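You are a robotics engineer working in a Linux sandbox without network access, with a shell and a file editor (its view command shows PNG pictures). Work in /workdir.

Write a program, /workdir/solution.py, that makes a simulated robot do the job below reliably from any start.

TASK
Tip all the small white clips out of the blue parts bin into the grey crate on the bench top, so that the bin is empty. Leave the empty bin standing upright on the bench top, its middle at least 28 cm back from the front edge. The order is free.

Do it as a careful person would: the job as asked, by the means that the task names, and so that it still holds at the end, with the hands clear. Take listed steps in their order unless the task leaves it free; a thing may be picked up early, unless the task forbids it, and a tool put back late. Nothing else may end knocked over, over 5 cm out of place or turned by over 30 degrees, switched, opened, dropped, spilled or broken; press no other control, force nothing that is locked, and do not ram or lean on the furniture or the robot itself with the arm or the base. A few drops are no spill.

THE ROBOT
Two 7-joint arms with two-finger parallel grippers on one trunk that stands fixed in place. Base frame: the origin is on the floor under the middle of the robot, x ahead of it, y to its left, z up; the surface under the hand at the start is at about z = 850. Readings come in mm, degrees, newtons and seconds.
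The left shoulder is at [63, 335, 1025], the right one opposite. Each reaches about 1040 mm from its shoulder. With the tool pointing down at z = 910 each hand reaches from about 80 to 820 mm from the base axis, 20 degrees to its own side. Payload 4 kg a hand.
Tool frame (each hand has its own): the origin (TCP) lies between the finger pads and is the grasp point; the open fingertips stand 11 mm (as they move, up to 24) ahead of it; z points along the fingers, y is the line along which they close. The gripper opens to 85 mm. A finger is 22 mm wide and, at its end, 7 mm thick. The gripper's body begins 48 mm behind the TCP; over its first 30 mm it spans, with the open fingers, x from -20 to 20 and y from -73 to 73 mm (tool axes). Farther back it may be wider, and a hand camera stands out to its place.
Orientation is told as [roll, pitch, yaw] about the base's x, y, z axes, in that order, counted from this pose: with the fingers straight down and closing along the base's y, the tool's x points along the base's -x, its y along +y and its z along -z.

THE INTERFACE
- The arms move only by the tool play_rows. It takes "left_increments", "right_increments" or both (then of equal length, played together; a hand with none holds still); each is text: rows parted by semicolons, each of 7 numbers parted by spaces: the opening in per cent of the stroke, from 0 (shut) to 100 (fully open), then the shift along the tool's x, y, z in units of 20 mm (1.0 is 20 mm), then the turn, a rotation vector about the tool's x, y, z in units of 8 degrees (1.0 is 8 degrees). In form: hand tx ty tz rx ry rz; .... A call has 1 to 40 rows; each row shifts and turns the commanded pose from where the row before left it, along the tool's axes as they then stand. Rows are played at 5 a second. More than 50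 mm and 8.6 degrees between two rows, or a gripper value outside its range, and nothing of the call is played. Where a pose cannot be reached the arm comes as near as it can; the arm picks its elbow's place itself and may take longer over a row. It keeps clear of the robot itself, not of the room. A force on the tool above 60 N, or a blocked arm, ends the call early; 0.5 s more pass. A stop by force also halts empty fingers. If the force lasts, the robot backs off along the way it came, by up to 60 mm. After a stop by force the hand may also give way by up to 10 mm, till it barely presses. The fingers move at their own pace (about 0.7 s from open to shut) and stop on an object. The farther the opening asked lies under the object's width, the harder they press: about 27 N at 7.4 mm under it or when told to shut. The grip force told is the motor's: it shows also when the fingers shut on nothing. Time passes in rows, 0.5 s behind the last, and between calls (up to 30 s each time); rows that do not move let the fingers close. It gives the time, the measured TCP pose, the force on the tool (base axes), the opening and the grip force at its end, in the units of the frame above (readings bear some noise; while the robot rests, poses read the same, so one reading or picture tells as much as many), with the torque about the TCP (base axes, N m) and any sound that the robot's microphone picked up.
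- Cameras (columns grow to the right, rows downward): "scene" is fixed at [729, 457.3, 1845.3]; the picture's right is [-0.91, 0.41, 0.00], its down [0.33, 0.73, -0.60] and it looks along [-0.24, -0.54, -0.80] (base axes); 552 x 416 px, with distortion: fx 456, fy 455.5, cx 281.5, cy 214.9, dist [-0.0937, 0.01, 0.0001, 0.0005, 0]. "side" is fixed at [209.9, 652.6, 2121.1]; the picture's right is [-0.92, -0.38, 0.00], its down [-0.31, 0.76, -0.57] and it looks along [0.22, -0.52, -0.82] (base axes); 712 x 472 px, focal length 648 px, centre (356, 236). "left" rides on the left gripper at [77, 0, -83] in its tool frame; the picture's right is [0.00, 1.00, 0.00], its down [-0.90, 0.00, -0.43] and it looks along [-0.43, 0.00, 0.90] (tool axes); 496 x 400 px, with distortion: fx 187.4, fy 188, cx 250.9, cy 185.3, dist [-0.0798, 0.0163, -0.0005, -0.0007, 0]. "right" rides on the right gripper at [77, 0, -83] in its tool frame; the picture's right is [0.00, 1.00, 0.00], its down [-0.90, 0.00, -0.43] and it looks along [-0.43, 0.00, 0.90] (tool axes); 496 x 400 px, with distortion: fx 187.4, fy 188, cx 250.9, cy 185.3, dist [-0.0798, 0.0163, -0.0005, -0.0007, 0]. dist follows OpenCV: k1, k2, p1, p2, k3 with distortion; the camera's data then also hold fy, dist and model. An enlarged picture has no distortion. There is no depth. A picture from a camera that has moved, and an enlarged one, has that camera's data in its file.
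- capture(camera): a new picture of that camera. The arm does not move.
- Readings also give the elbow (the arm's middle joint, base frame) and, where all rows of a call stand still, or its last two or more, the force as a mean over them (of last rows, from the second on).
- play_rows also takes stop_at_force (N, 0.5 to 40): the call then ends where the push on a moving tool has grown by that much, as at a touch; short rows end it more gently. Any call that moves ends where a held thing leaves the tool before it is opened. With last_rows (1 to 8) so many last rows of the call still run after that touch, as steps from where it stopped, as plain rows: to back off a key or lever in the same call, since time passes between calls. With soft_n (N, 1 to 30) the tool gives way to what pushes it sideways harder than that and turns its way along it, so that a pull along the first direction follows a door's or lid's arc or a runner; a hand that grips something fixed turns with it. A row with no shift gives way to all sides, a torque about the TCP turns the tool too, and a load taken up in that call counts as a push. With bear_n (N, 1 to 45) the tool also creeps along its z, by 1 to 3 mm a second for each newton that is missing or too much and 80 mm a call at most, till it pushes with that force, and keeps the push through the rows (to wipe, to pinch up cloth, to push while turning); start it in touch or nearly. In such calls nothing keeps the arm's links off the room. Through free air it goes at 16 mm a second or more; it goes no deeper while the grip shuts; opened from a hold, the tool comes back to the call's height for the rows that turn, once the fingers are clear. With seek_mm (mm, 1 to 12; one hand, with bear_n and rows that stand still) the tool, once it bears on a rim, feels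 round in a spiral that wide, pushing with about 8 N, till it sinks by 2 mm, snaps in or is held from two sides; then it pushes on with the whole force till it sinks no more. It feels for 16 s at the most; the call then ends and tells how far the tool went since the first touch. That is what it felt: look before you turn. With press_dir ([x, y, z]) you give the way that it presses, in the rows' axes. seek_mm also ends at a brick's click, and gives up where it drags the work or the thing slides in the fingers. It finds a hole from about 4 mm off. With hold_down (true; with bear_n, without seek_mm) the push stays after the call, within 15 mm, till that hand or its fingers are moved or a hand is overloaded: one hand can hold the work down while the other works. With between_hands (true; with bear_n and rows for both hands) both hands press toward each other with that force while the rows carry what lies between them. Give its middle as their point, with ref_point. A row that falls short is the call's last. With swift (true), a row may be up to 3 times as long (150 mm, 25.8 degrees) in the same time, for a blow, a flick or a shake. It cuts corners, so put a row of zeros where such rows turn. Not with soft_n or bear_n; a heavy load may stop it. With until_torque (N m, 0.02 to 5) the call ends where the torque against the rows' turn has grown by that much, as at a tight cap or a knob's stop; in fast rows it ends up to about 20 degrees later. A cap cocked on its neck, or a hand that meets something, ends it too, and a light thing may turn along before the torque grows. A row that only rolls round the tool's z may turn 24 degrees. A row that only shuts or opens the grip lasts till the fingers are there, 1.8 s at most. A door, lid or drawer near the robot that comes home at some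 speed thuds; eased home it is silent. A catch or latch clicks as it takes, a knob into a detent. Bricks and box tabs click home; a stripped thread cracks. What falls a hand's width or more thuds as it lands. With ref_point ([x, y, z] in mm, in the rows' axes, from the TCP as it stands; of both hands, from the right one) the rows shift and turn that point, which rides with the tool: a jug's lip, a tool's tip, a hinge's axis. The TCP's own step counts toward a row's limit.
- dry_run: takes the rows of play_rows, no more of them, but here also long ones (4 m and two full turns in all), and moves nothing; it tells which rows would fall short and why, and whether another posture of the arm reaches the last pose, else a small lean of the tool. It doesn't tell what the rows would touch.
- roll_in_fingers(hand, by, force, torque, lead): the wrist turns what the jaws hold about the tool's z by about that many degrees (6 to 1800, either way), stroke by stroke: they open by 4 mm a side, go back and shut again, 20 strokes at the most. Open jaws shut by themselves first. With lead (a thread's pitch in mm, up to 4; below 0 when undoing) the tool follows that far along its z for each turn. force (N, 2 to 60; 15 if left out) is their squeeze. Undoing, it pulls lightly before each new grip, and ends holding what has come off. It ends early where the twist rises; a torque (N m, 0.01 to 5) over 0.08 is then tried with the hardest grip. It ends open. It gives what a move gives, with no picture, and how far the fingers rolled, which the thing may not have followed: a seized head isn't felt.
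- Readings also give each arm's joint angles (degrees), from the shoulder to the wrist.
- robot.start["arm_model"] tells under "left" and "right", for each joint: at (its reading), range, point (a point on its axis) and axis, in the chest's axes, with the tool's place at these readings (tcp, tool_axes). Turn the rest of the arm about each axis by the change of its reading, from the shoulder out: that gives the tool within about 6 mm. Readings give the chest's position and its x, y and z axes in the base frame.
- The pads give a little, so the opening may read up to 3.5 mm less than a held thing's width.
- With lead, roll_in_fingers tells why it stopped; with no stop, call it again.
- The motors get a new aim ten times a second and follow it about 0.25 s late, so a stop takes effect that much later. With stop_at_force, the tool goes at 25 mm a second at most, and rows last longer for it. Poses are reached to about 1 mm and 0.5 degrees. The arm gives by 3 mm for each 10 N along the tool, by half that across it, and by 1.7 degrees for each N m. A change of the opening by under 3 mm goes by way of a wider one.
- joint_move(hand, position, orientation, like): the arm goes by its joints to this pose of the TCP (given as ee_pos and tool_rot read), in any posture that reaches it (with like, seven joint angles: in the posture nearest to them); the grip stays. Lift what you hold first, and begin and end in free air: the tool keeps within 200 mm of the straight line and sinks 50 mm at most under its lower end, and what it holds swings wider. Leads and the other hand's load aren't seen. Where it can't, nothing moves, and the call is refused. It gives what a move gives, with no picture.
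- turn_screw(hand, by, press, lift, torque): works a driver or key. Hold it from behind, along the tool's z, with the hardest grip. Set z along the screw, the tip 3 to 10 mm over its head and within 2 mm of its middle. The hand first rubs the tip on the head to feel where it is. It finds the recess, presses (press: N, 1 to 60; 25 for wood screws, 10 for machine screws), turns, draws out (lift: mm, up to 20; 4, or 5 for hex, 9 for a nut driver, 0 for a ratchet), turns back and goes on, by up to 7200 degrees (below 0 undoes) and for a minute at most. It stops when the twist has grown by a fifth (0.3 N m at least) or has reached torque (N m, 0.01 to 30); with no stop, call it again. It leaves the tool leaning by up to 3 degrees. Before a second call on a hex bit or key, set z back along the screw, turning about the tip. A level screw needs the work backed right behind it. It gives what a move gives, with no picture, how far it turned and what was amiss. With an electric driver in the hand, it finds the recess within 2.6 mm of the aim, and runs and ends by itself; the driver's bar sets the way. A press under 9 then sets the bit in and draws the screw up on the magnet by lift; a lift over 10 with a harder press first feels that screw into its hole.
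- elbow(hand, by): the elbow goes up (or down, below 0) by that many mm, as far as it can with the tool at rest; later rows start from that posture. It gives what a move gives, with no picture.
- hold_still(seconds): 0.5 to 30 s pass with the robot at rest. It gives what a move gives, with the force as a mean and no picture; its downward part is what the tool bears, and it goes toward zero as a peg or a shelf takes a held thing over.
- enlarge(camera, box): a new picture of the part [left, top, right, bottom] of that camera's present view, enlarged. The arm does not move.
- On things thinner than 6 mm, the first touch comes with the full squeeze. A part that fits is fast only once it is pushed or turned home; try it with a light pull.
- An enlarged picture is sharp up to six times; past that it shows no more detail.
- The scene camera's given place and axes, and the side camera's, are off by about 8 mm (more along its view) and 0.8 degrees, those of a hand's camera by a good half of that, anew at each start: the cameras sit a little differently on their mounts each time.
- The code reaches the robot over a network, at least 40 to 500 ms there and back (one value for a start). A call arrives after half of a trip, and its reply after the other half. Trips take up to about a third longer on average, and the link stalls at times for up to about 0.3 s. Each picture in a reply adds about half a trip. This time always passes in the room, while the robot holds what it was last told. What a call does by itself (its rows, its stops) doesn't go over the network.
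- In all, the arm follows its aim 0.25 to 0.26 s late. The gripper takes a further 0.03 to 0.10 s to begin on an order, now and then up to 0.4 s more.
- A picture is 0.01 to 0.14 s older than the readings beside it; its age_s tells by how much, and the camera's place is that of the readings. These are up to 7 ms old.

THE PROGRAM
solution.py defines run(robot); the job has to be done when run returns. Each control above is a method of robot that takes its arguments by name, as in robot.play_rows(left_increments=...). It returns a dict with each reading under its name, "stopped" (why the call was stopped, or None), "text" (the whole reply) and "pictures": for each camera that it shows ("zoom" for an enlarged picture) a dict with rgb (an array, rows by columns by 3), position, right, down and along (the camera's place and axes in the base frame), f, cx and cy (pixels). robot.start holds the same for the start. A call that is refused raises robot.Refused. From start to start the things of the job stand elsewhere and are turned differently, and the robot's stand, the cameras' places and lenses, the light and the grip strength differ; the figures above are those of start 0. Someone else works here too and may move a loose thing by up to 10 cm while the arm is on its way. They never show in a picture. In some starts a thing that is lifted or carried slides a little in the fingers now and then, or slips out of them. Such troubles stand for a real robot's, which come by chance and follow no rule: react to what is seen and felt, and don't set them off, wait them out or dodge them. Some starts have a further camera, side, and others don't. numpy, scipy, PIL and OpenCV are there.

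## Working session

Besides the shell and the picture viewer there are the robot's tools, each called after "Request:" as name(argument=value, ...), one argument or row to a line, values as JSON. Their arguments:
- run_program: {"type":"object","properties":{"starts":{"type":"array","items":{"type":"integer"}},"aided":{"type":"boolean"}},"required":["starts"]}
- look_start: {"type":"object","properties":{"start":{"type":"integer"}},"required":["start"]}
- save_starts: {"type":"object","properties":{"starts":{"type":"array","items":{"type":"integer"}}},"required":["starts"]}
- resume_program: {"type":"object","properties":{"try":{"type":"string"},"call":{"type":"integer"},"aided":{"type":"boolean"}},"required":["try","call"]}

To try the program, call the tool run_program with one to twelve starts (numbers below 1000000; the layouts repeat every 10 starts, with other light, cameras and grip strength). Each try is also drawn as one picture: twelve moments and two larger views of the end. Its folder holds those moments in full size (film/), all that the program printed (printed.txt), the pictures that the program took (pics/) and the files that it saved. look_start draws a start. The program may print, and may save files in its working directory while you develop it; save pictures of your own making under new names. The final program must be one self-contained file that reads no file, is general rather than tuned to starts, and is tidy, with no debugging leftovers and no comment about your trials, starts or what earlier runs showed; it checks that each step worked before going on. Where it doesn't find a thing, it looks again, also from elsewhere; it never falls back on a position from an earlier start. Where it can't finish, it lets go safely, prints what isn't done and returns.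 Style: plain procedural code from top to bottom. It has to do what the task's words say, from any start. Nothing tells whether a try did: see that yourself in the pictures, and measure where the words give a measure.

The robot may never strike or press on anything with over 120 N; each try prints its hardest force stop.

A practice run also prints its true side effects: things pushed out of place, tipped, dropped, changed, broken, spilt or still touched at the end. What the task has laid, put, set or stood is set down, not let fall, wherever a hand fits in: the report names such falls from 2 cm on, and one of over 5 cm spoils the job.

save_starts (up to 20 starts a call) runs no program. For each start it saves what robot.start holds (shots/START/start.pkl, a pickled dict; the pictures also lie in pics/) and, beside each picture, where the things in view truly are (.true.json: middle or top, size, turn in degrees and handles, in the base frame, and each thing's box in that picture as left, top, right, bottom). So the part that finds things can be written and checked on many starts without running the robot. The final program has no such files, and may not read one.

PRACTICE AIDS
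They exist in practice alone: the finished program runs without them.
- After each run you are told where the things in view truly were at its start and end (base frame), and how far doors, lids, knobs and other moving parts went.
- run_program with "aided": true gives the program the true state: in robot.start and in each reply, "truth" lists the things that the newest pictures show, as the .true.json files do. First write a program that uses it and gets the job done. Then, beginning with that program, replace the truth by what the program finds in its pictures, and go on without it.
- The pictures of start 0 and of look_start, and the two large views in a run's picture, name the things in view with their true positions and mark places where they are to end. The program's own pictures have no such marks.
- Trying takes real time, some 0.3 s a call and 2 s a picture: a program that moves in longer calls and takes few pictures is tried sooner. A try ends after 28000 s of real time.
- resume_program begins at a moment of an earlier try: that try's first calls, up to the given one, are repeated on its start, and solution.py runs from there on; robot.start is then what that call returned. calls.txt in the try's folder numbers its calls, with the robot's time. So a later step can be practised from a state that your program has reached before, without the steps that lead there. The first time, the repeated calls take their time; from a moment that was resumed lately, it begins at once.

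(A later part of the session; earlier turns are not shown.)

View /workdir/pics/m0.png

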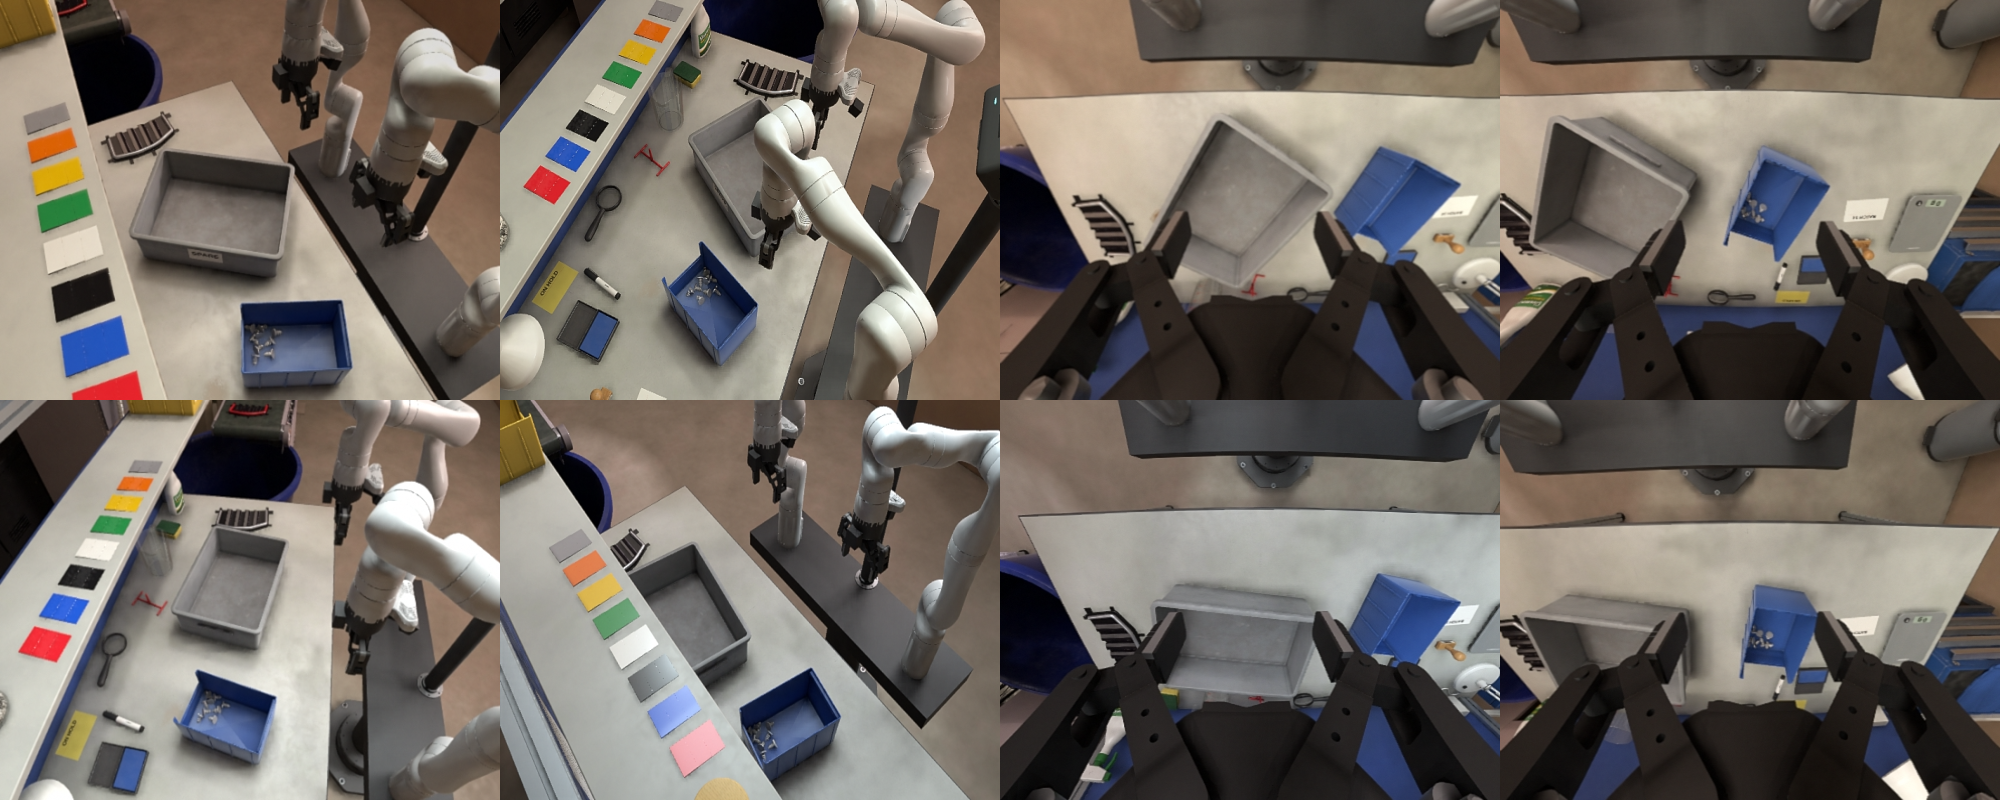

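View /workdir/pics/m2.png

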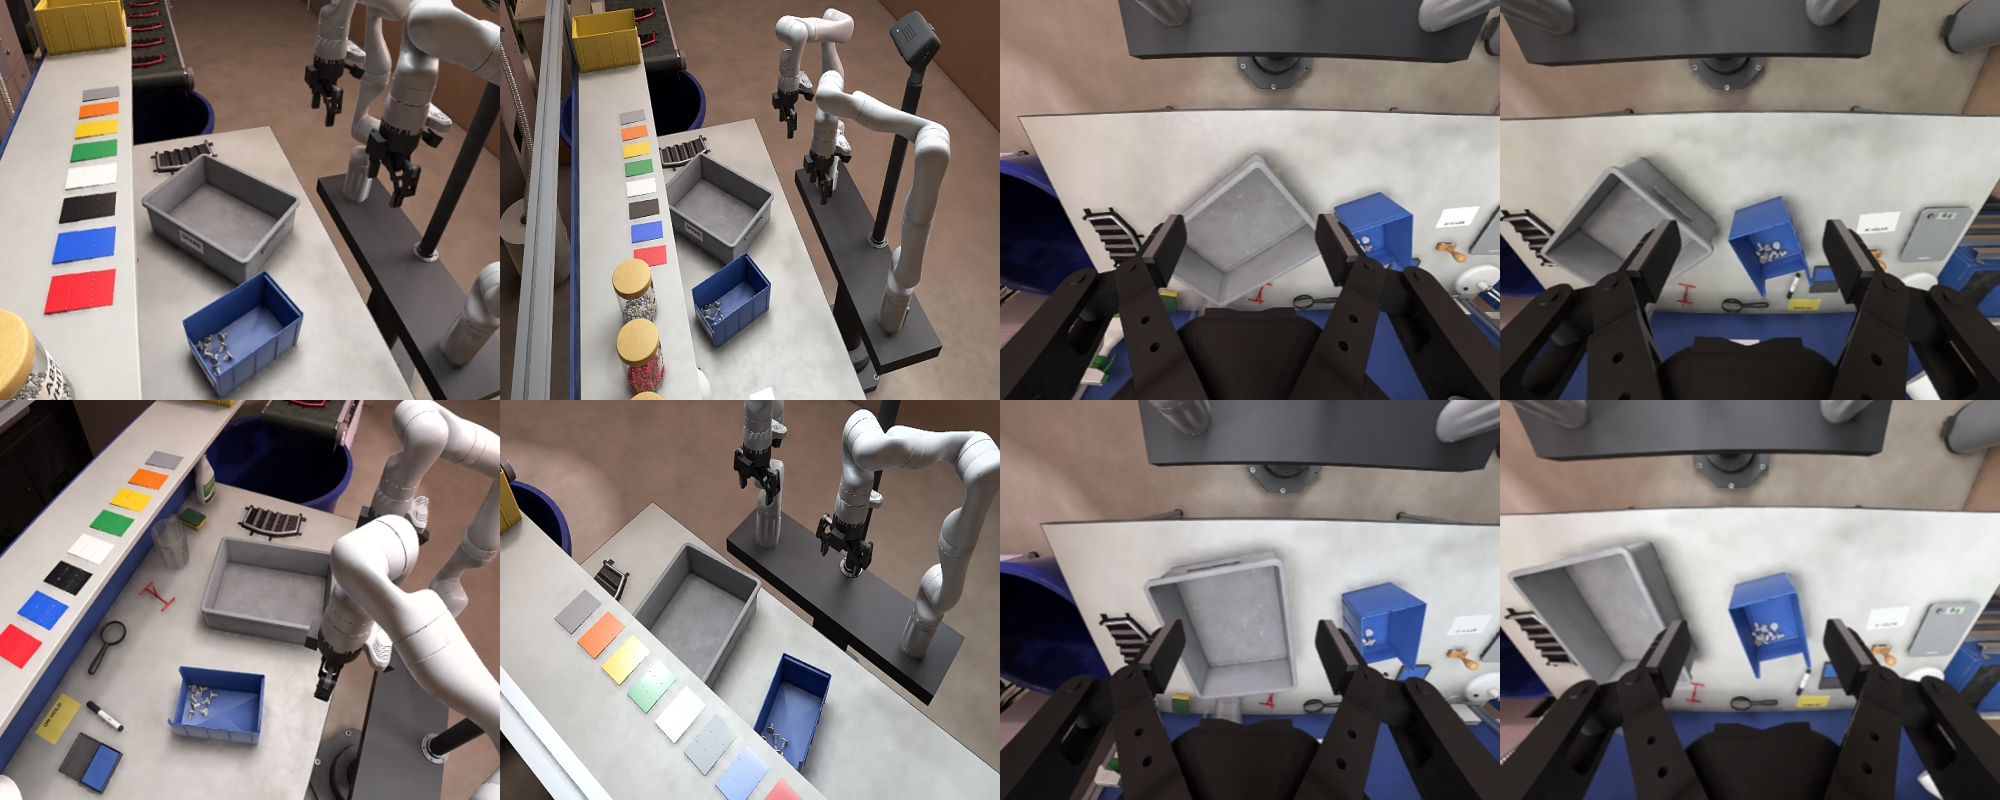

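View /workdir/pics/m4.png

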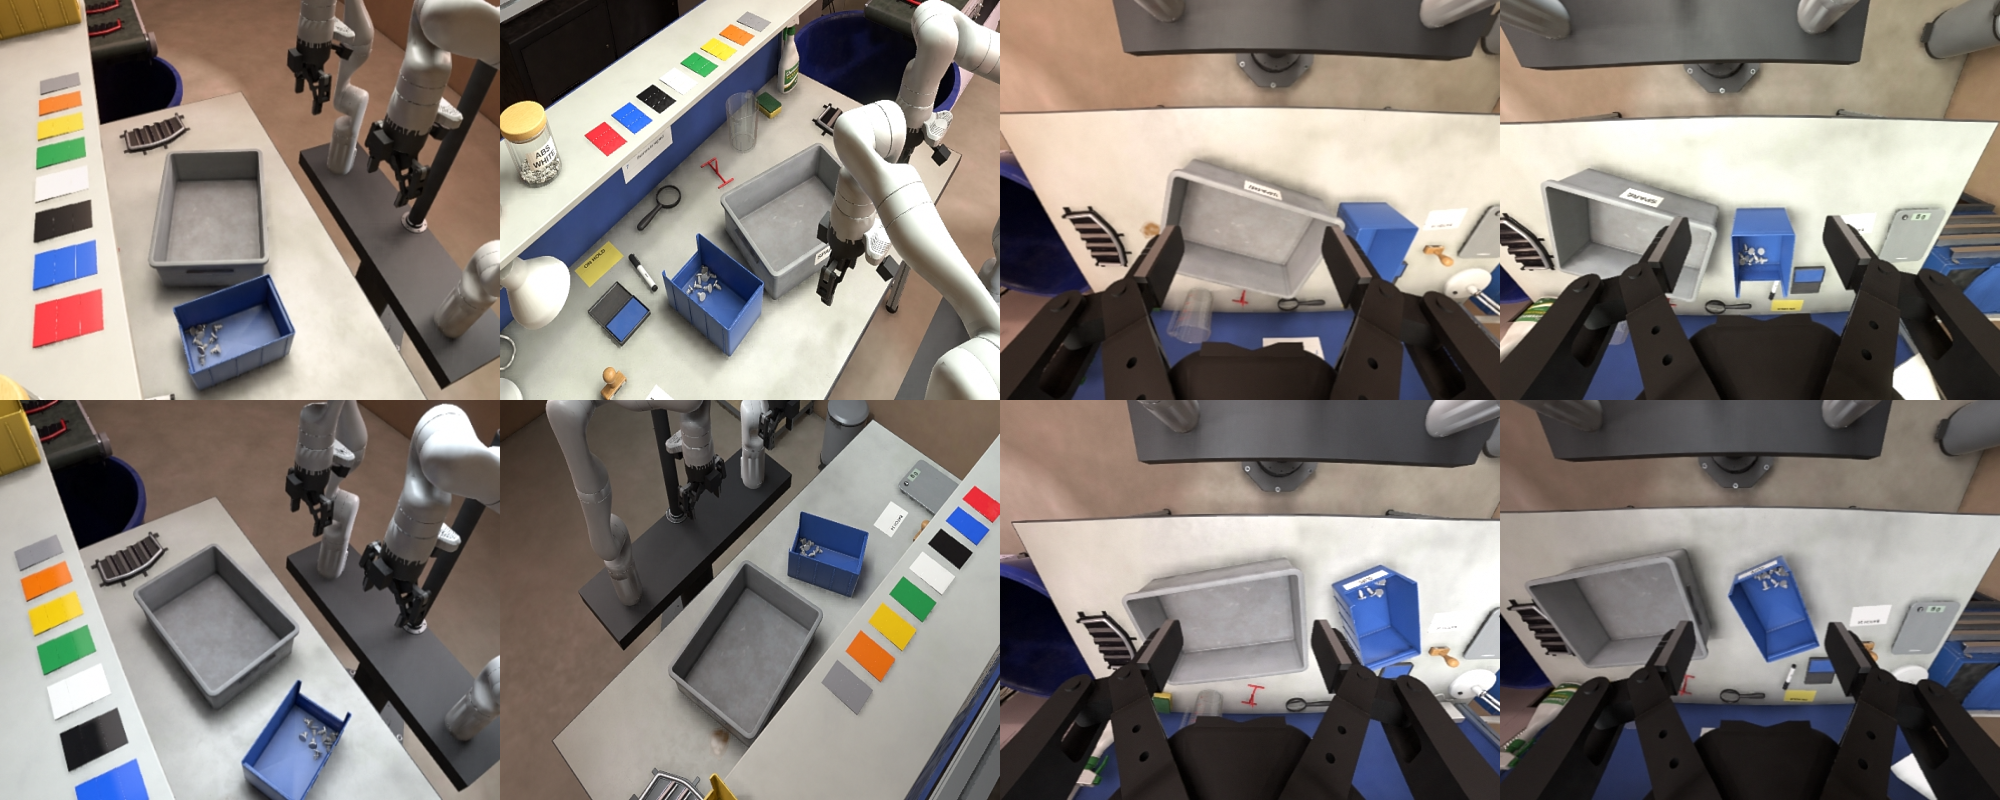

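View /workdir/pics/m6.png

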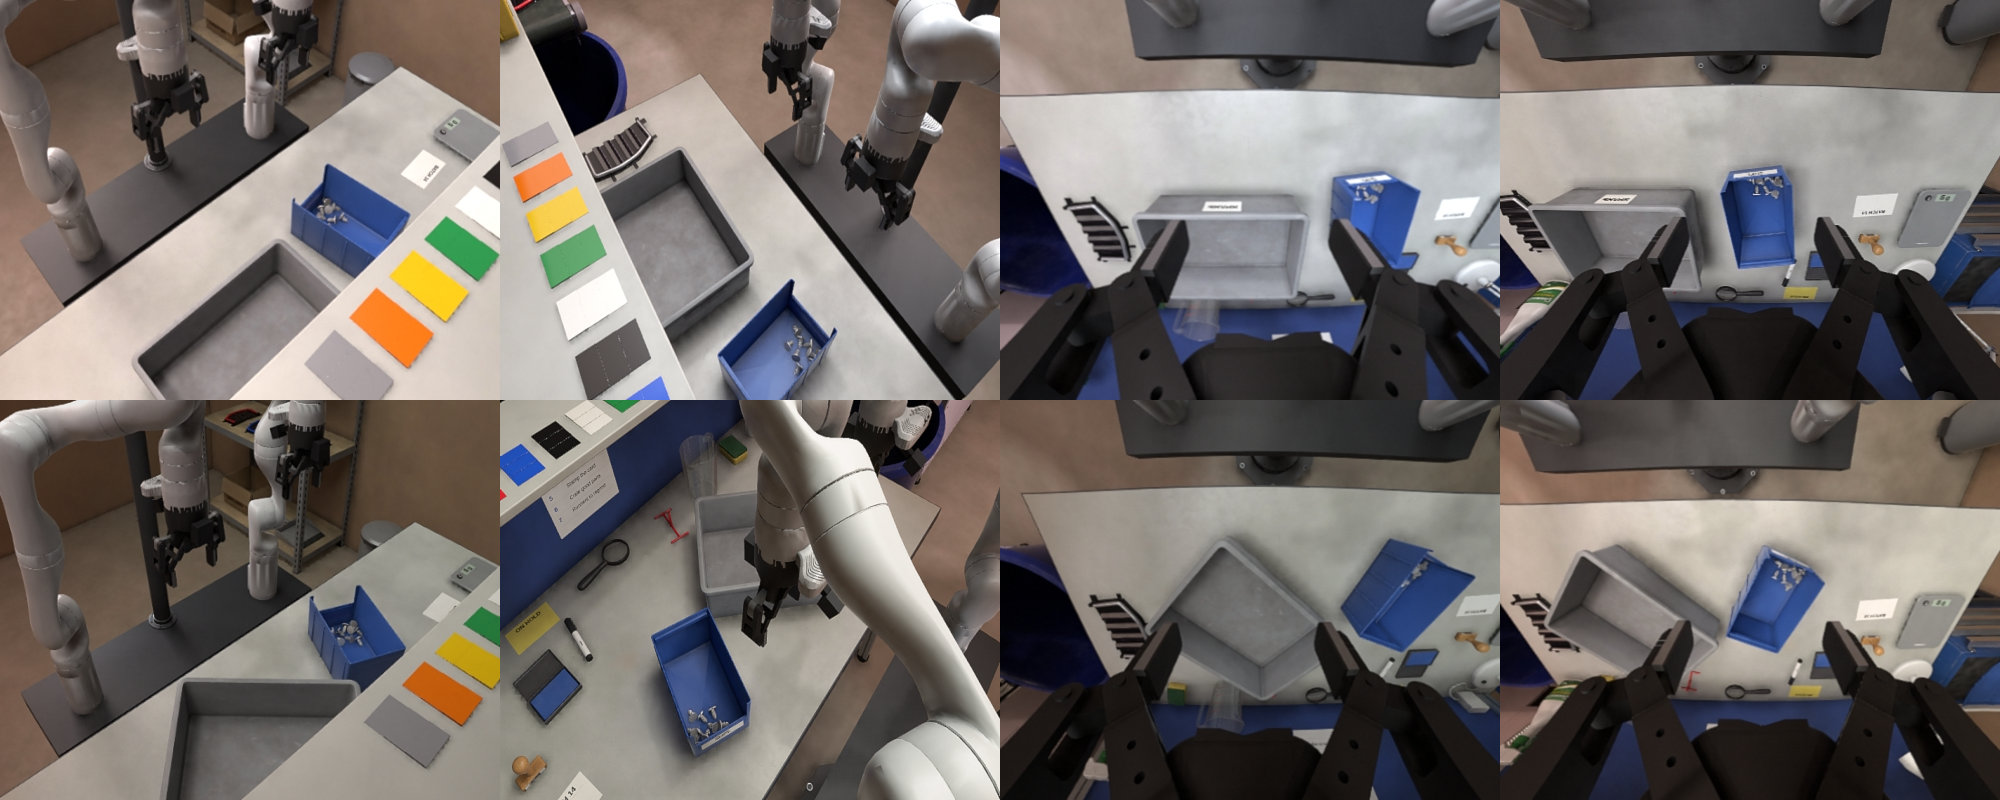

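View /workdir/pics/m8.png

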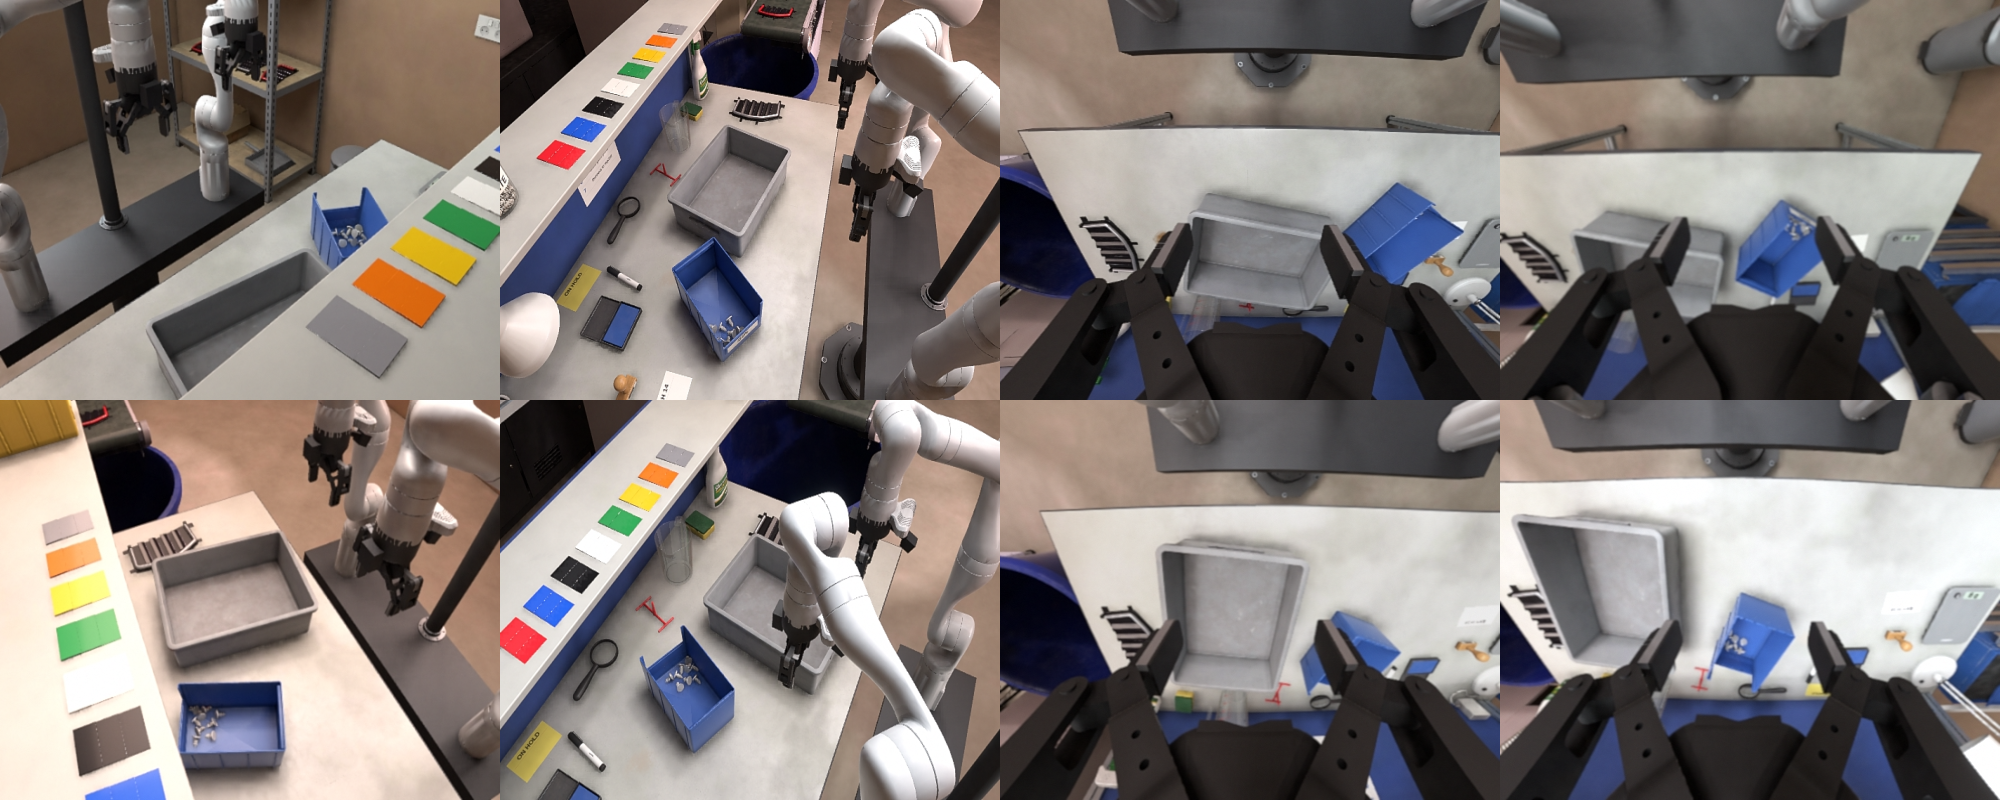

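```bash
cd /workdir; cat > ov2.py <<'E'
import pickle,numpy as np
from scipy.spatial.transform import Rotation as Rot
np.set_printoptions(precision=3,suppress=True,linewidth=200)
R0=np.diag([-1.,1,-1])
for s in range(20):
    d=pickle.load(open(f'shots/{s}/start.pkl','rb'))
    for h in('left','right'):
        p=d['pictures'][h]; R=Rot.from_euler('xyz',d[h+'_tool_rot'],degrees=True).as_matrix()@R0
        print(s,h,R.T@(p['position']-d[h+'_ee_pos']),R.T@p['along'],R.T@p['right'],p['f'],p['cx'],p['cy'],p['dist'][:2],d[h+'_tool_rot'],d[h+'_joint angles'])
E
python3 ov2.py
cat > solution.py <<'E'
import numpy as np, pickle
from scipy.spatial.transform import Rotation as Rot
R0=np.diag([-1.,1,-1])
def pose(r,h):
    return np.array(r[h+'_ee_pos'],float), Rot.from_euler('xyz',r[h+'_tool_rot'],degrees=True).as_matrix()@R0
def rows(p,R,p1,R1,g,step=35,ang=7):
    rv=Rot.from_matrix(R.T@R1).as_rotvec(degrees=True)
    n=int(max(1,np.ceil(np.linalg.norm(p1-p)/step),np.ceil(np.linalg.norm(rv)/ang)))
    out=[]
    for i in range(n):
        Ri=R@Rot.from_rotvec(rv*i/n,degrees=True).as_matrix()
        d=Ri.T@(p1-p)/n/20
        out.append(' '.join('%.4f'%v for v in [g,*d,*(rv/n/8)]))
    return out
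def run(robot):
    r=robot.start
    print(r['truth'])
    b=[t for t in r['truth'] if t['name']=='clips bin'][0] if isinstance(r['truth'],list) else None
    c=np.array(b['centre'])
    def go(h,p1,e):
        nonlocal r
        R1=Rot.from_euler('xyz',e,degrees=True).as_matrix()@R0
        rw=rows(*pose(r,h),np.array(p1,float),R1,100)
        d=robot.dry_run(**{h+'_increments':';'.join(rw)})
        print('DRY',{k:v for k,v in d.items()})
        r=robot.play_rows(**{h+'_increments':';'.join(rw)})
        print(r['text'],list(r.keys()),list(r['pictures']))
        return r
    robot.enlarge(camera='side',box=[220,270,380,440])
    robot.enlarge(camera='scene',box=[250,290,400,415])
    go('left',[c[0]-20,c[1],1150],[0,0,0])
    robot.enlarge(camera='left',box=[150,20,350,220])
    go('left',[c[0]-20,c[1],1040],[0,0,-23])
    robot.enlarge(camera='left',box=[130,0,370,240])
    go('left',[c[0]+80,c[1]-35,1040],[0,0,-23])
    robot.enlarge(camera='left',box=[130,0,370,240])
    go('left',[c[0]+20,c[1],1200],[0,-30,0])
    go('right',[480,-200,1200],[0,-30,0])
    go('right',[480,-200,1250],[0,-65,0])
    go('right',[550,-200,1250],[0,0,90])
    go('right',[550,-200,1250],[0,0,170])
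    d=robot.dry_run(right_increments='100 0 0 0 0 0 0; 100 -30 0 0 0 0 0')
    print(d)
E
```

```text
0 left [ 77.5   1.5 -82.6] [-0.43  -0.001  0.903] [-0.001  1.     0.001] 187.4 250.9 185.3 [-0.08   0.016] [0.0, 0.0, 0.0] [31.1, 5.3, -1.3, 66.7, 0.1, 107.9, 147.7]
0 right [ 76.2   0.2 -82.4] [-0.43  -0.001  0.903] [-0.001  1.     0.   ] 187.4 250.9 185.3 [-0.08   0.016] [0.0, 0.0, 0.0] [29.7, 4.2, -1.7, 68.0, 0.1, 107.8, 148.6]
1 left [ 77.3  -0.6 -82.9] [-0.429  0.     0.903] [0.001 1.    0.   ] 187.4 250.9 185.3 [-0.08   0.016] [0.0, 0.0, 0.0] [40.3, -1.5, 13.0, 73.8, 0.3, 107.6, 152.9]
1 right [ 77.1   0.4 -82.7] [-0.429  0.     0.903] [0.001 1.    0.   ] 187.4 250.9 185.3 [-0.08   0.016] [0.0, 0.0, 0.0] [29.9, 6.5, -3.8, 65.5, 0.4, 108.1, 146.5]
2 left [ 77.2   1.2 -82.5] [-0.431  0.001  0.902] [ 0.     1.    -0.001] 187.4 250.9 185.3 [-0.08   0.016] [0.0, 0.0, 0.0] [26.5, 4.1, -5.1, 68.1, 0.4, 107.8, 148.5]
2 right [ 76.2   0.2 -82.4] [-0.431  0.001  0.902] [ 0.     1.    -0.001] 187.4 250.9 185.3 [-0.08   0.016] [0.0, 0.0, 0.0] [30.7, 6.6, -2.9, 65.3, 0.4, 108.1, 146.4]
3 left [ 75.9  -0.6 -82.6] [-0.429  0.001  0.903] [ 0.001  1.    -0.   ] 187.4 250.9 185.3 [-0.08   0.016] [0.0, 0.0, 0.0] [28.8, 9.4, -8.5, 62.1, 1.5, 108.6, 143.3]
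3 right [ 77.7  -0.6 -82.7] [-0.43   0.001  0.903] [ 0.001  1.    -0.   ] 187.4 250.9 185.3 [-0.08   0.016] [0.0, 0.0, 0.0] [27.7, 1.1, -1.0, 71.3, 0.0, 107.6, 151.4]
4 left [ 77.3  -0.7 -83. ] [-0.431  0.     0.902] [ 0.  1. -0.] 187.4 250.9 185.3 [-0.08   0.016] [0.0, 0.0, 0.0] [28.0, 2.6, -2.1, 69.7, 0.1, 107.7, 150.0]
4 right [ 77.2   0.7 -82.4] [-0.431  0.     0.902] [ 0.  1. -0.] 187.4 250.9 185.3 [-0.08   0.016] [0.0, 0.0, 0.0] [31.1, 8.7, -4.7, 62.9, 0.7, 108.5, 144.5]
5 left [ 75.9   0.4 -82.7] [-0.429  0.001  0.903] [ 0.001  1.    -0.001] 187.4 250.9 185.3 [-0.08   0.016] [0.0, 0.0, 0.0] [34.0, 10.6, -1.8, 55.2, 0.4, 114.2, 144.5]
5 right [ 76.3  -0.8 -82.3] [-0.429  0.001  0.903] [ 0.001  1.    -0.   ] 187.4 250.9 185.3 [-0.08   0.016] [0.0, 0.0, 0.0] [30.9, 4.1, -0.3, 68.1, 0.0, 107.8, 148.8]
6 left [ 77.    0.7 -82.6] [-0.43  -0.001  0.903] [0.    1.    0.001] 187.4 250.9 185.3 [-0.08   0.016] [0.0, 0.0, 0.0] [31.5, 8.8, -4.3, 62.7, 0.7, 108.5, 144.4]
6 right [ 76.5  -0.1 -82.4] [-0.43   0.     0.903] [0.001 1.    0.   ] 187.4 250.9 185.3 [-0.08   0.016] [0.0, 0.0, 0.0] [28.9, 4.4, -2.8, 67.8, 0.2, 107.8, 148.4]
7 left [ 76.8   0.9 -82.6] [-0.43  -0.001  0.902] [-0.     1.     0.001] 187.4 250.9 185.3 [-0.08   0.016] [0.0, 0.0, 0.0] [25.8, 1.7, -1.8, 64.0, 0.1, 114.3, 152.4]
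7 right [ 76.4  -0.1 -82.2] [-0.43  -0.001  0.903] [0.    1.    0.001] 187.4 250.9 185.3 [-0.08   0.016] [0.0, 0.0, 0.0] [30.8, 7.1, -3.4, 64.7, 0.4, 108.2, 145.9]
8 left [ 75.9  -0.9 -82.9] [-0.43   0.001  0.903] [ 0.001  1.    -0.001] 187.4 250.9 185.3 [-0.08   0.016] [0.0, 0.0, 0.0] [72.7, -7.3, 40.6, 77.5, 5.0, 108.0, 149.2]
8 right [ 77.4  -0.5 -82.5] [-0.431  0.002  0.902] [ 0.001  1.    -0.002] 187.4 250.9 185.3 [-0.08   0.016] [0.0, 0.0, 0.0] [35.1, 12.2, -3.7, 58.4, 0.8, 109.4, 141.6]
9 left [ 76.4  -0.8 -82.7] [-0.431  0.     0.902] [-0.001  1.    -0.001] 187.4 250.9 185.3 [-0.08   0.016] [0.0, 0.0, 0.0] [36.7, 15.1, -4.8, 54.6, 1.3, 110.3, 139.2]
9 right [ 77.3   0.  -82.6] [-0.431  0.001  0.902] [-0.     1.    -0.001] 187.4 250.9 185.3 [-0.08   0.016] [0.0, 0.0, 0.0] [93.0, -7.8, 56.9, 76.1, 6.8, 108.0, 145.7]
10 left [ 75.9  -0.6 -82.7] [-0.429 -0.002  0.903] [-0.001  1.     0.002] 187.4 250.9 185.3 [-0.08   0.016] [0.0, 0.0, 0.0] [30.0, 7.7, -4.9, 64.1, 0.7, 108.3, 145.3]
10 right [ 77.6  -0.5 -82.6] [-0.429 -0.002  0.903] [-0.002  1.     0.002] 187.4 250.9 185.3 [-0.08   0.016] [0.0, 0.0, 0.0] [30.5, 7.6, -4.2, 64.2, 0.6, 108.3, 145.5]
11 left [ 77.2   1.4 -82.7] [-0.43  -0.002  0.903] [-0.001  1.     0.002] 187.4 250.9 185.3 [-0.08   0.016] [0.0, 0.0, 0.0] [25.3, 3.2, -5.3, 69.2, 0.3, 107.7, 149.4]
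11 right [ 76.1   0.3 -82.9] [-0.429 -0.002  0.903] [-0.     1.     0.002] 187.4 250.9 185.3 [-0.08   0.016] [0.0, 0.0, 0.0] [33.4, 9.6, -2.7, 61.8, 0.5, 108.7, 144.0]
12 left [ 76.3  -1.1 -82.7] [-0.431 -0.001  0.902] [0.    1.    0.001] 187.4 250.9 185.3 [-0.08   0.016] [0.0, 0.0, 0.0] [30.8, 7.5, -3.9, 64.2, 0.5, 108.2, 145.6]
12 right [ 77.5  -0.2 -82.7] [-0.431 -0.001  0.902] [0.    1.    0.001] 187.4 250.9 185.3 [-0.08   0.016] [0.0, 0.0, 0.0] [29.0, 4.6, -2.9, 67.5, 0.2, 107.8, 148.2]
13 left [ 77.7  -1.4 -82.4] [-0.43   0.001  0.903] [ 0.001  1.    -0.   ] 187.4 250.9 185.3 [-0.08   0.016] [0.0, 0.0, 0.0] [30.1, 10.1, -7.7, 61.2, 1.4, 108.8, 142.8]
13 right [ 77.6   0.4 -82.5] [-0.431  0.001  0.903] [ 0.001  1.    -0.   ] 187.4 250.9 185.3 [-0.08   0.016] [0.0, 0.0, 0.0] [29.0, 5.3, -3.6, 66.8, 0.3, 107.9, 147.6]
14 left [ 77.8   0.5 -82.6] [-0.43  -0.001  0.903] [-0.001  1.     0.001] 187.4 250.9 185.3 [-0.08   0.016] [0.0, 0.0, 0.0] [19.4, 6.9, -16.4, 65.3, 2.1, 108.1, 144.9]
14 right [ 76.4   0.3 -82.6] [-0.43  -0.001  0.903] [-0.001  1.     0.001] 187.4 250.9 185.3 [-0.08   0.016] [0.0, 0.0, 0.0] [27.1, 8.4, -7.8, 57.2, 1.3, 114.5, 145.7]
15 left [ 76.7  -1.1 -82.7] [-0.43  -0.001  0.903] [-0.002  1.     0.001] 187.4 250.9 185.3 [-0.08   0.016] [0.0, 0.0, 0.0] [25.8, 5.3, -7.3, 66.8, 0.7, 107.9, 147.2]
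15 right [ 77.2   0.1 -82.7] [-0.431 -0.001  0.902] [-0.002  1.     0.001] 187.4 250.9 185.3 [-0.08   0.016] [0.0, 0.0, 0.0] [26.9, 8.7, -8.5, 56.7, 1.4, 114.7, 145.3]
16 left [ 76.2   0.3 -82.6] [-0.431  0.001  0.902] [ 0.     1.    -0.001] 187.4 250.9 185.3 [-0.08   0.016] [0.0, 0.0, 0.0] [31.8, 5.0, -0.1, 67.1, 0.0, 107.9, 148.1]
16 right [ 73.5  -0.4 -76.3] [-0.43   0.001  0.903] [ 0.     1.    -0.001] 187.4 250.9 185.3 [-0.08   0.016] [0.0, 0.0, 0.0] [38.6, -1.1, 11.2, 73.4, 0.2, 107.6, 152.7]
17 left [ 76.7  -0.9 -82.6] [-0.429 -0.001  0.903] [-0.001  1.     0.001] 187.4 250.9 185.3 [-0.08   0.016] [0.0, 0.0, 0.0] [25.7, 1.6, -2.3, 65.7, 0.1, 112.7, 152.1]
17 right [ 77.5  -0.2 -82.4] [-0.429 -0.001  0.903] [-0.001  1.     0.001] 187.4 250.9 185.3 [-0.08   0.016] [0.0, 0.0, 0.0] [31.7, 8.2, -3.5, 63.4, 0.5, 108.4, 145.0]
18 left [ 76.3   0.9 -82.7] [-0.431 -0.001  0.902] [-0.001  1.     0.001] 187.4 250.9 185.3 [-0.08   0.016] [0.0, 0.0, 0.0] [32.5, 2.8, 2.5, 69.5, -0.1, 107.7, 150.1]
18 right [ 76.5  -0.5 -82.5] [-0.431 -0.001  0.902] [-0.001  1.     0.001] 187.4 250.9 185.3 [-0.08   0.016] [0.0, 0.0, 0.0] [29.8, 10.5, -7.6, 56.4, 1.5, 113.1, 143.4]
19 left [ 75.7  -0.1 -82.9] [-0.431 -0.001  0.902] [-0.001  1.     0.001] 187.4 250.9 185.3 [-0.08   0.016] [0.0, 0.0, 0.0] [40.0, 16.6, -1.6, 52.4, 0.5, 111.0, 138.7]
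19 right [ 76.9  -0.7 -82.6] [-0.431 -0.001  0.902] [-0.001  1.     0.001] 187.4 250.9 185.3 [-0.08   0.016] [0.0, 0.0, 0.0] [109.6, -10.9, 66.8, 75.4, 10.6, 108.6, 140.2]
```

Request:
run_program(
  starts=[0],
  aided=true,
)

```text
start 0: the program ran to its end; ended at 16 s after 22 calls; force stops 0; side effects: none; picture: runs/002_start0/film.png
truly, at the start (base frame, mm): clips bin middle [508.0, 194.0, 912.0], turned 67.0 degrees; grey crate middle [532.0, -212.0, 910.0], turned 146.0 degrees; white trim clip middle [575.0, 98.0, 861.0], turned 36.0 degrees; white trim clip middle [575.0, 134.0, 861.0], turned -147.0 degrees; white trim clip middle [541.0, 113.0, 861.0], turned -49.0 degrees; white trim clip middle [546.0, 152.0, 861.0], turned 60.0 degrees; white trim clip middle [561.0, 117.0, 861.0], turned 177.0 degrees; white trim clip middle [594.0, 174.0, 861.0], turned 165.0 degrees; white trim clip middle [516.0, 140.0, 861.0], turned -168.0 degrees; white trim clip middle [558.0, 176.0, 861.0], turned -125.0 degrees; white trim clip middle [573.0, 153.0, 861.0], turned -46.0 degrees; checking bench top [720.0, 20.0, 850.0], turned -90.0 degrees
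truly, at the end (base frame, mm): clips bin middle [508.0, 194.0, 912.0], turned 67.0 degrees; grey crate middle [532.0, -212.0, 910.0], turned 146.0 degrees; white trim clip middle [575.0, 98.0, 861.0], turned 36.0 degrees; white trim clip middle [575.0, 134.0, 861.0], turned -147.0 degrees; white trim clip middle [541.0, 113.0, 861.0], turned -49.0 degrees; white trim clip middle [546.0, 152.0, 861.0], turned 60.0 degrees; white trim clip middle [561.0, 117.0, 861.0], turned 177.0 degrees; white trim clip middle [594.0, 174.0, 861.0], turned 165.0 degrees; white trim clip middle [516.0, 140.0, 861.0], turned -168.0 degrees; white trim clip middle [558.0, 176.0, 861.0], turned -125.0 degrees; white trim clip middle [573.0, 153.0, 861.0], turned -46.0 degrees; checking bench top [720.0, 20.0, 850.0], turned -90.0 degrees; orange colour chip middle [840.0, -198.0, 1309.0], turned -88.0 degrees; blue colour chip middle [840.0, 192.0, 1309.0], turned -93.0 degrees; grey colour chip middle [840.0, -276.0, 1309.0], turned -87.0 degrees; yellow colour chip middle [840.0, -120.0, 1309.0], turned -89.0 degrees
 joint 6, 7 at its end (1 is at the shoulder); short by 590.0 mm and 0.0 degrees; no clear posture reaches the last pose from here)', 'truth': [{'name': 'clips bin', 'centre': [508.0, 194.0, 912.0], 'size': [150.0, 235.0, 125.0], 'yaw': 67.0, 'tilt': 0, 'foot_top_z': [850.0, 975.0], 'handles': [[613.0, 149.0, 915.0]]}, {'name': 'grey crate', 'centre': [532.0, -212.0, 910.0], 'size': [400.0, 300.0, 120.0], 'yaw': 146.0, 'tilt': 0, 'foot_top_z': [850.0, 970.0]}, {'name': 'white trim clip', 'centre': [575.0, 98.0, 861.0], 'size': [22.0, 22.0, 23.0], 'yaw': 36.0, 'tilt': 109, 'foot_top_z': [843.0, 878.0]}, {'name': 'white trim clip', 'centre': [575.0, 134.0, 861.0], 'size':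 [22.0, 22.0, 23.0], 'yaw': -147.0, 'tilt': 109, 'foot_top_z': [843.0, 878.0]}, {'name': 'white trim clip', 'centre': [541.0, 113.0, 861.0], 'size': [22.0, 22.0, 23.0], 'yaw': -49.0, 'tilt': 109, 'foot_top_z': [843.0, 878.0]}, {'name': 'white trim clip', 'centre': [546.0, 152.0, 861.0], 'size': [22.0, 22.0, 23.0], 'yaw': 60.0, 'tilt': 109, 'foot_top_z': [843.0, 878.0]}, {'name': 'white trim clip', 'centre': [561.0, 117.0, 861.0], 'size': [22.0, 22.0, 23.0], 'yaw': 177.0, 'tilt': 109, 'foot_top_z': [845.0, 876.0]}, {'name': 'white trim clip', 'centre': [594.0, 174.0, 861.0], 'size': [22.0, 22.0, 23.0], 'yaw': 165.0, 'tilt': 109, 'foot_top_z': [842.0, 879.0]}, {'name': 'white trim clip', 'centre': [516.0, 140.0, 861.0], 'size': [22.0, 22.0, 23.0], 'yaw': -168.0, 'tilt': 109, 'foot_top_z': [845.0, 876.0]}, {'name': 'white trim clip', 'centre': [558.0, 176.0, 861.0], 'size': [22.0, 22.0, 23.0], 'yaw': -125.0, 'tilt': 109, 'foot_top_z': [843.0, 878.0]}, {'name': 'white trim clip', 'centre': [573.0, 153.0, 861.0], 'size': [22.0, 22.0, 23.0], 'yaw': -46.0, 'tilt': 109, 'foot_top_z': [843.0, 878.0]}, {'name': 'checking bench', 'top': [720.0, 20.0, 850.0], 'size': [1520.0, 420.0], 'yaw': -90.0}, {'name': 'orange colour chip', 'centre': [840.0, -198.0, 1309.0], 'size': [55.0, 85.0, 3.0], 'yaw': -88.0, 'tilt': 0, 'foot_top_z': [1308.0, 1311.0]}, {'name': 'blue colour chip', 'centre': [840.0, 192.0, 1309.0], 'size': [55.0, 85.0, 3.0], 'yaw': -93.0, 'tilt': 0, 'foot_top_z': [1308.0, 1311.0]}, {'name': 'grey colour chip', 'centre': [840.0, -276.0, 1309.0], 'size': [55.0, 85.0, 3.0], 'yaw': -87.0, 'tilt': 0, 'foot_top_z': [1308.0, 1311.0]}, {'name': 'yellow colour chip', 'centre': [840.0, -120.0, 1309.0], 'size': [55.0, 85.0, 3.0], 'yaw': -89.0, 'tilt': 0, 'foot_top_z': [1308.0, 1311.0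]}], 'pictures': {}}
```

```bash
cd /workdir/runs/002_start0; ls . pics film; cat calls.txt | cut -c1-200; sed "s/'truth': \[.*\], 'pictures'/'pictures'/" printed.txt | tail -n +2 | cut -c1-700 | grep -v '^right_\(c\|t\|g\)\|^chest' | head -120; tail -1 printed.txt | cut -c1-600
```

```text
.:
calls.txt
film
film.png
pics
printed.txt
solution.py

film:
00_0s.png
01_0s.png
02_6s.png
03_6s.png
04_6s.png
05_6s.png
06_11s.png
07_11s.png
08_11s.png
09_11s.png
10_16s.png
11_16s.png

pics:
000_left.json
000_left.png
000_right.json
000_right.png
000_scene.json
000_scene.png
000_side.json
000_side.png
001_zoom.json
001_zoom.png
002_zoom.json
002_zoom.png
005_zoom.json
005_zoom.png
008_zoom.json
008_zoom.png
012_zoom.json
012_zoom.png
1 0.1 s enlarge
2 0.2 s enlarge
3 0.4 s dry_run
4 2.0 s play_rows
5 2.1 s enlarge
6 2.3 s dry_run
7 3.9 s play_rows
8 4.0 s enlarge
9 4.2 s dry_run
10 5.6 s play_rows
11 5.7 s enlarge
12 5.9 s dry_run
13 7.7 s play_rows
14 7.8 s dry_run
15 9.4 s play_rows
16 9.6 s dry_run
17 11.4 s play_rows
18 11.5 s dry_run
19 15.1 s play_rows
20 15.2 s dry_run
21 16.0 s play_rows
22 16.1 s dry_run
DRY {'stopped': None, 'text': 'every row is in reach', 'every row is in reach': '', 'pictures': {}}
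time: 2.0
left_ee_pos: [487.0, 191.4, 1150.9]
left_tool_rot: [-0.1, 0.1, 0.0]
left_contact_force: [0.2, 0.0, 0.1]
left_torque: [-0.01, -0.01, 0.0]
left_gripper_width: 85.2
left_grip_force: 0.1
left_joint angles: [19.4, 19.0, 2.7, 64.1, -1.0, 97.1, 163.0]
left_elbow: [190.1, 290.2, 1423.9]
right_ee_pos: [341.5, -157.8, 1231.3]
right_joint angles: [29.7, 4.2, -1.7, 68.0, 0.1, 107.8, 148.6]
right_elbow: [89.6, -320.2, 1443.3]
left joints allow a turn about the tool's z of: [10.0, -360.0]
DRY {'stopped': None, 'text': 'every row is in reach', 'every row is in reach': '', 'pictures': {}}
time: 3.9
left_ee_pos: [488.9, 194.8, 1038.3]
left_tool_rot: [0.1, 0.1, -23.3]
left_contact_force: [0.7, 0.0, -0.8]
left_torque: [-0.01, 0.01, 0.01]
left_gripper_width: 85.2
left_grip_force: 0.1
left_joint angles: [-2.4, 22.9, -29.8, 82.4, 11.5, 77.8, 175.5]
left_elbow: [218.7, 342.3, 1413.0]
right_ee_pos: [341.5, -157.8, 1231.3]
right_joint angles: [29.7, 4.2, -1.7, 68.0, 0.1, 107.8, 148.6]
right_elbow: [89.6, -320.2, 1443.3]
left joints allow a turn about the tool's z of: [0.0, -360.0]
DRY {'stopped': None, 'text': 'every row is in reach', 'every row is in reach': '', 'pictures': {}}
time: 5.6
left_ee_pos: [586.9, 159.8, 1040.3]
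left_tool_rot: [0.0, 0.2, -22.7]
left_contact_force: [-0.6, -0.6, 0.2]
left_torque: [0.03, 0.0, -0.01]
left_gripper_width: 85.2
left_grip_force: 0.1
left_joint angles: [5.1, 37.6, -27.4, 58.0, 16.3, 88.0, 174.5]
left_elbow: [313.9, 314.7, 1359.6]
right_ee_pos: [341.5, -157.8, 1231.3]
right_joint angles: [29.8, 4.2, -1.7, 68.0, 0.2, 107.8, 148.6]
right_elbow: [89.7, -319.5, 1445.9]
left joints allow a turn about the tool's z of: [0.0, -360.0]
DRY {'stopped': None, 'text': 'every row is in reach', 'every row is in reach': '', 'pictures': {}}
time: 7.7
left_ee_pos: [528.6, 193.4, 1198.5]
left_tool_rot: [-0.2, -30.4, -0.1]
left_contact_force: [-0.6, -0.3, -1.1]
left_torque: [-0.01, 0.01, -0.02]
left_gripper_width: 85.2
left_grip_force: 0.0
left_joint angles: [-0.3, 4.7, -26.0, 82.0, 15.6, 66.4, 152.2]
left_elbow: [92.0, 334.8, 1445.9]
right_ee_pos: [341.7, -157.7, 1231.2]
right_joint angles: [29.7, 4.2, -1.7, 68.0, 0.1, 107.8, 148.6]
right_elbow: [92.0, -318.6, 1446.5]
left joints allow a turn about the tool's z of: [20.0, -330.0]
DRY {'stopped': None, 'text': 'every row is in reach', 'every row is in reach': '', 'pictures': {}}
time: 9.4
left_ee_pos: [528.3, 192.3, 1199.0]
left_tool_rot: [-0.2, -30.5, 0.3]
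left_contact_force: [0.5, -0.1, 1.0]
left_torque: [-0.01, -0.01, 0.01]
left_gripper_width: 85.2
left_grip_force: 0.0
left_joint angles: [0.0, 4.8, -26.1, 81.8, 16.0, 66.6, 151.4]
left_elbow: [93.1, 336.5, 1446.1]
right_ee_pos: [478.8, -201.7, 1200.0]
right_joint angles: [25.9, -2.5, 0.2, 88.2, 13.6, 67.7, 152.4]
right_elbow: [45.9, -344.0, 1444.3]
right joints allow a turn about the tool's z of: [320.0, -20.0]
DRY {'stopped': None, 'text': 'every row is in reach', 'every row is in reach': '', 'pictures': {}}
time: 11.4
left_ee_pos: [528.5, 192.5, 1199.0]
left_tool_rot: [-0.2, -30.4, 0.3]
left_contact_force: [0.1, -0.2, 0.0]
left_torque: [0.02, -0.02, -0.02]
left_gripper_width: 85.2
left_grip_force: 0.1
left_joint angles: [0.1, 4.8, -26.1, 81.7, 16.0, 66.7, 151.4]
left_elbow: [93.1, 336.5, 1446.1]
right_ee_pos: [481.3, -198.7, 1248.1]
right_joint angles: [16.2, -17.0, -17.7, 115.3, 54.0, 34.6, 110.7]
right_elbow: [-56.8, -371.0, 1425.7]
right joints allow a turn about the tool's z of: [330.0, -70.0]
DRY {'stopped': None, 'text': 'right hand would fall short: row 11, 12, 13, 14, 15, 16 (row 11: joint 6, 7 at its end (1 is at the shoulder); short by 5.0 mm and 7.0 degrees; no clear posture reaches the last pose from here; it does with the tool turned by [0.0, -15.0, 0.0] degrees about the base axes)', 'right hand would fall short': 'row 11, 12, 13, 14, 15, 16 (row 11: joint 6, 7 at its end (1 is at the shoulder); short by 5.0 mm and 7.0 degrees; no clear posture reaches the last pose from here; it does with the tool turned by [0.0, -15.0, 0.0] degrees about the base axes)', 'pictures': {}}
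time: 15.1
left_ee_pos: [528.4, 192.5, 1199.1]
left_tool_rot: [-0.2, -30.5, 0.3]
left_contact_force: [0.5, -0.4, -0.7]
left_torque: [-0.01, 0.05, -0.03]
left_gripper_width: 85.2
left_grip_force: 0.0
left_joint angles: [0.1, 4.8, -26.1, 81.8, 16.0, 66.6, 151.4]
left_elbow: [93.1, 336.5, 1446.1]
right_ee_pos: [522.8, -198.4, 1249.3]
right_joint angles: [153.7, -52.2, 43.2, 70.5, 77.0, 117.4, 175.2]
right_elbow: [357.4, -466.6, 1287.0]
right hand out of reach, approached as far as the arm can: row 11 (row 11: joint 6, 7 at its end (1 is at the shoulder); short by 5.0 mm and 7.0 degrees)
right joints allow a turn about the tool's z of: [360.0, 0.0]
DRY {'stopped': None, 'text': 'right hand would fall short: row 1, 2, 3, 4, 5, 6, 7, 8, 9, 10, 11, 12, 13, 14, 15, 16, 17 (row 1: joint 6, 7 at its end (1 is at the shoulder); short by 2.0 mm and 6.0 degrees; no clear posture reaches the last pose from here; it does with the tool turned by [9.0, -12.0, 0.0] degrees about the base axes)', 'right hand would fall short': 'row 1, 2, 3, 4, 5, 6, 7, 8, 9, 10, 11, 12, 13, 14, 15, 16, 17 (row 1: joint 6, 7 at its end (1 is at the shoulder); short by 2.0 mm and 6.0 degrees; no clear posture reaches the last pose from here; it does with the tool turned by [9.0, -12.0, 0.0] degrees about the base axes)', 'pictures': {}}
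time: 16.0
left_ee_pos: [528.4, 192.4, 1199.1]
left_tool_rot: [-0.2, -30.5, 0.3]
left_contact_force: [1.1, 0.9, 0.1]
left_torque: [-0.01, 0.01, 0.02]
left_gripper_width: 85.2
left_grip_force: 0.1
left_joint angles: [0.1, 4.8, -26.1, 81.8, 16.0, 66.6, 151.4]
left_elbow: [93.1, 336.5, 1446.1]
right_ee_pos: [521.6, -198.4, 1249.6]
right_joint angles: [153.6, -52.2, 43.1, 70.6, 76.8, 117.4, 175.5]
right_elbow: [358.6, -470.7, 1287.7]
right hand out of reach, approached as far as the arm can: row 1 (row 1: joint 6, 7 at its end (1 is at the shoulder); short by 2.0 mm and 6.0 degrees)
right joints allow a turn about the tool's z of: [360.0, 0.0]
{'stopped': None, 'text': 'right hand would fall short: row 2 (row 2: joint 6, 7 at its end (1 is at the shoulder); short by 590.0 mm and 0.0 degrees; no clear posture reaches the last pose from here)', 'right hand would fall short': 'row 2 (row 2: joint 6, 7 at its end (1 is at the shoulder); short by 590.0 mm and 0.0 degrees; no clear posture reaches the last pose from here)', 'pictures': {}}
{'stopped': None, 'text': 'right hand would fall short: row 2 (row 2: joint 6, 7 at its end (1 is at the shoulder); short by 590.0 mm and 0.0 degrees; no clear posture reaches the last pose from here)', 'right hand would fall short': 'row 2 (row 2: joint 6, 7 at its end (1 is at the shoulder); short by 590.0 mm and 0.0 degrees; no clear posture reaches the last pose from here)', 'truth': [{'name': 'clips bin', 'centre': [508.0, 194.0, 912.0], 'size': [150.0, 235.0, 125.0], 'yaw': 67.0, 'tilt': 0, 'foot_top_z': [850.0, 975.0], 'handles': [[613.0, 149.0, 915.0]]}, {'name': 'grey crate', 'centre'
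```

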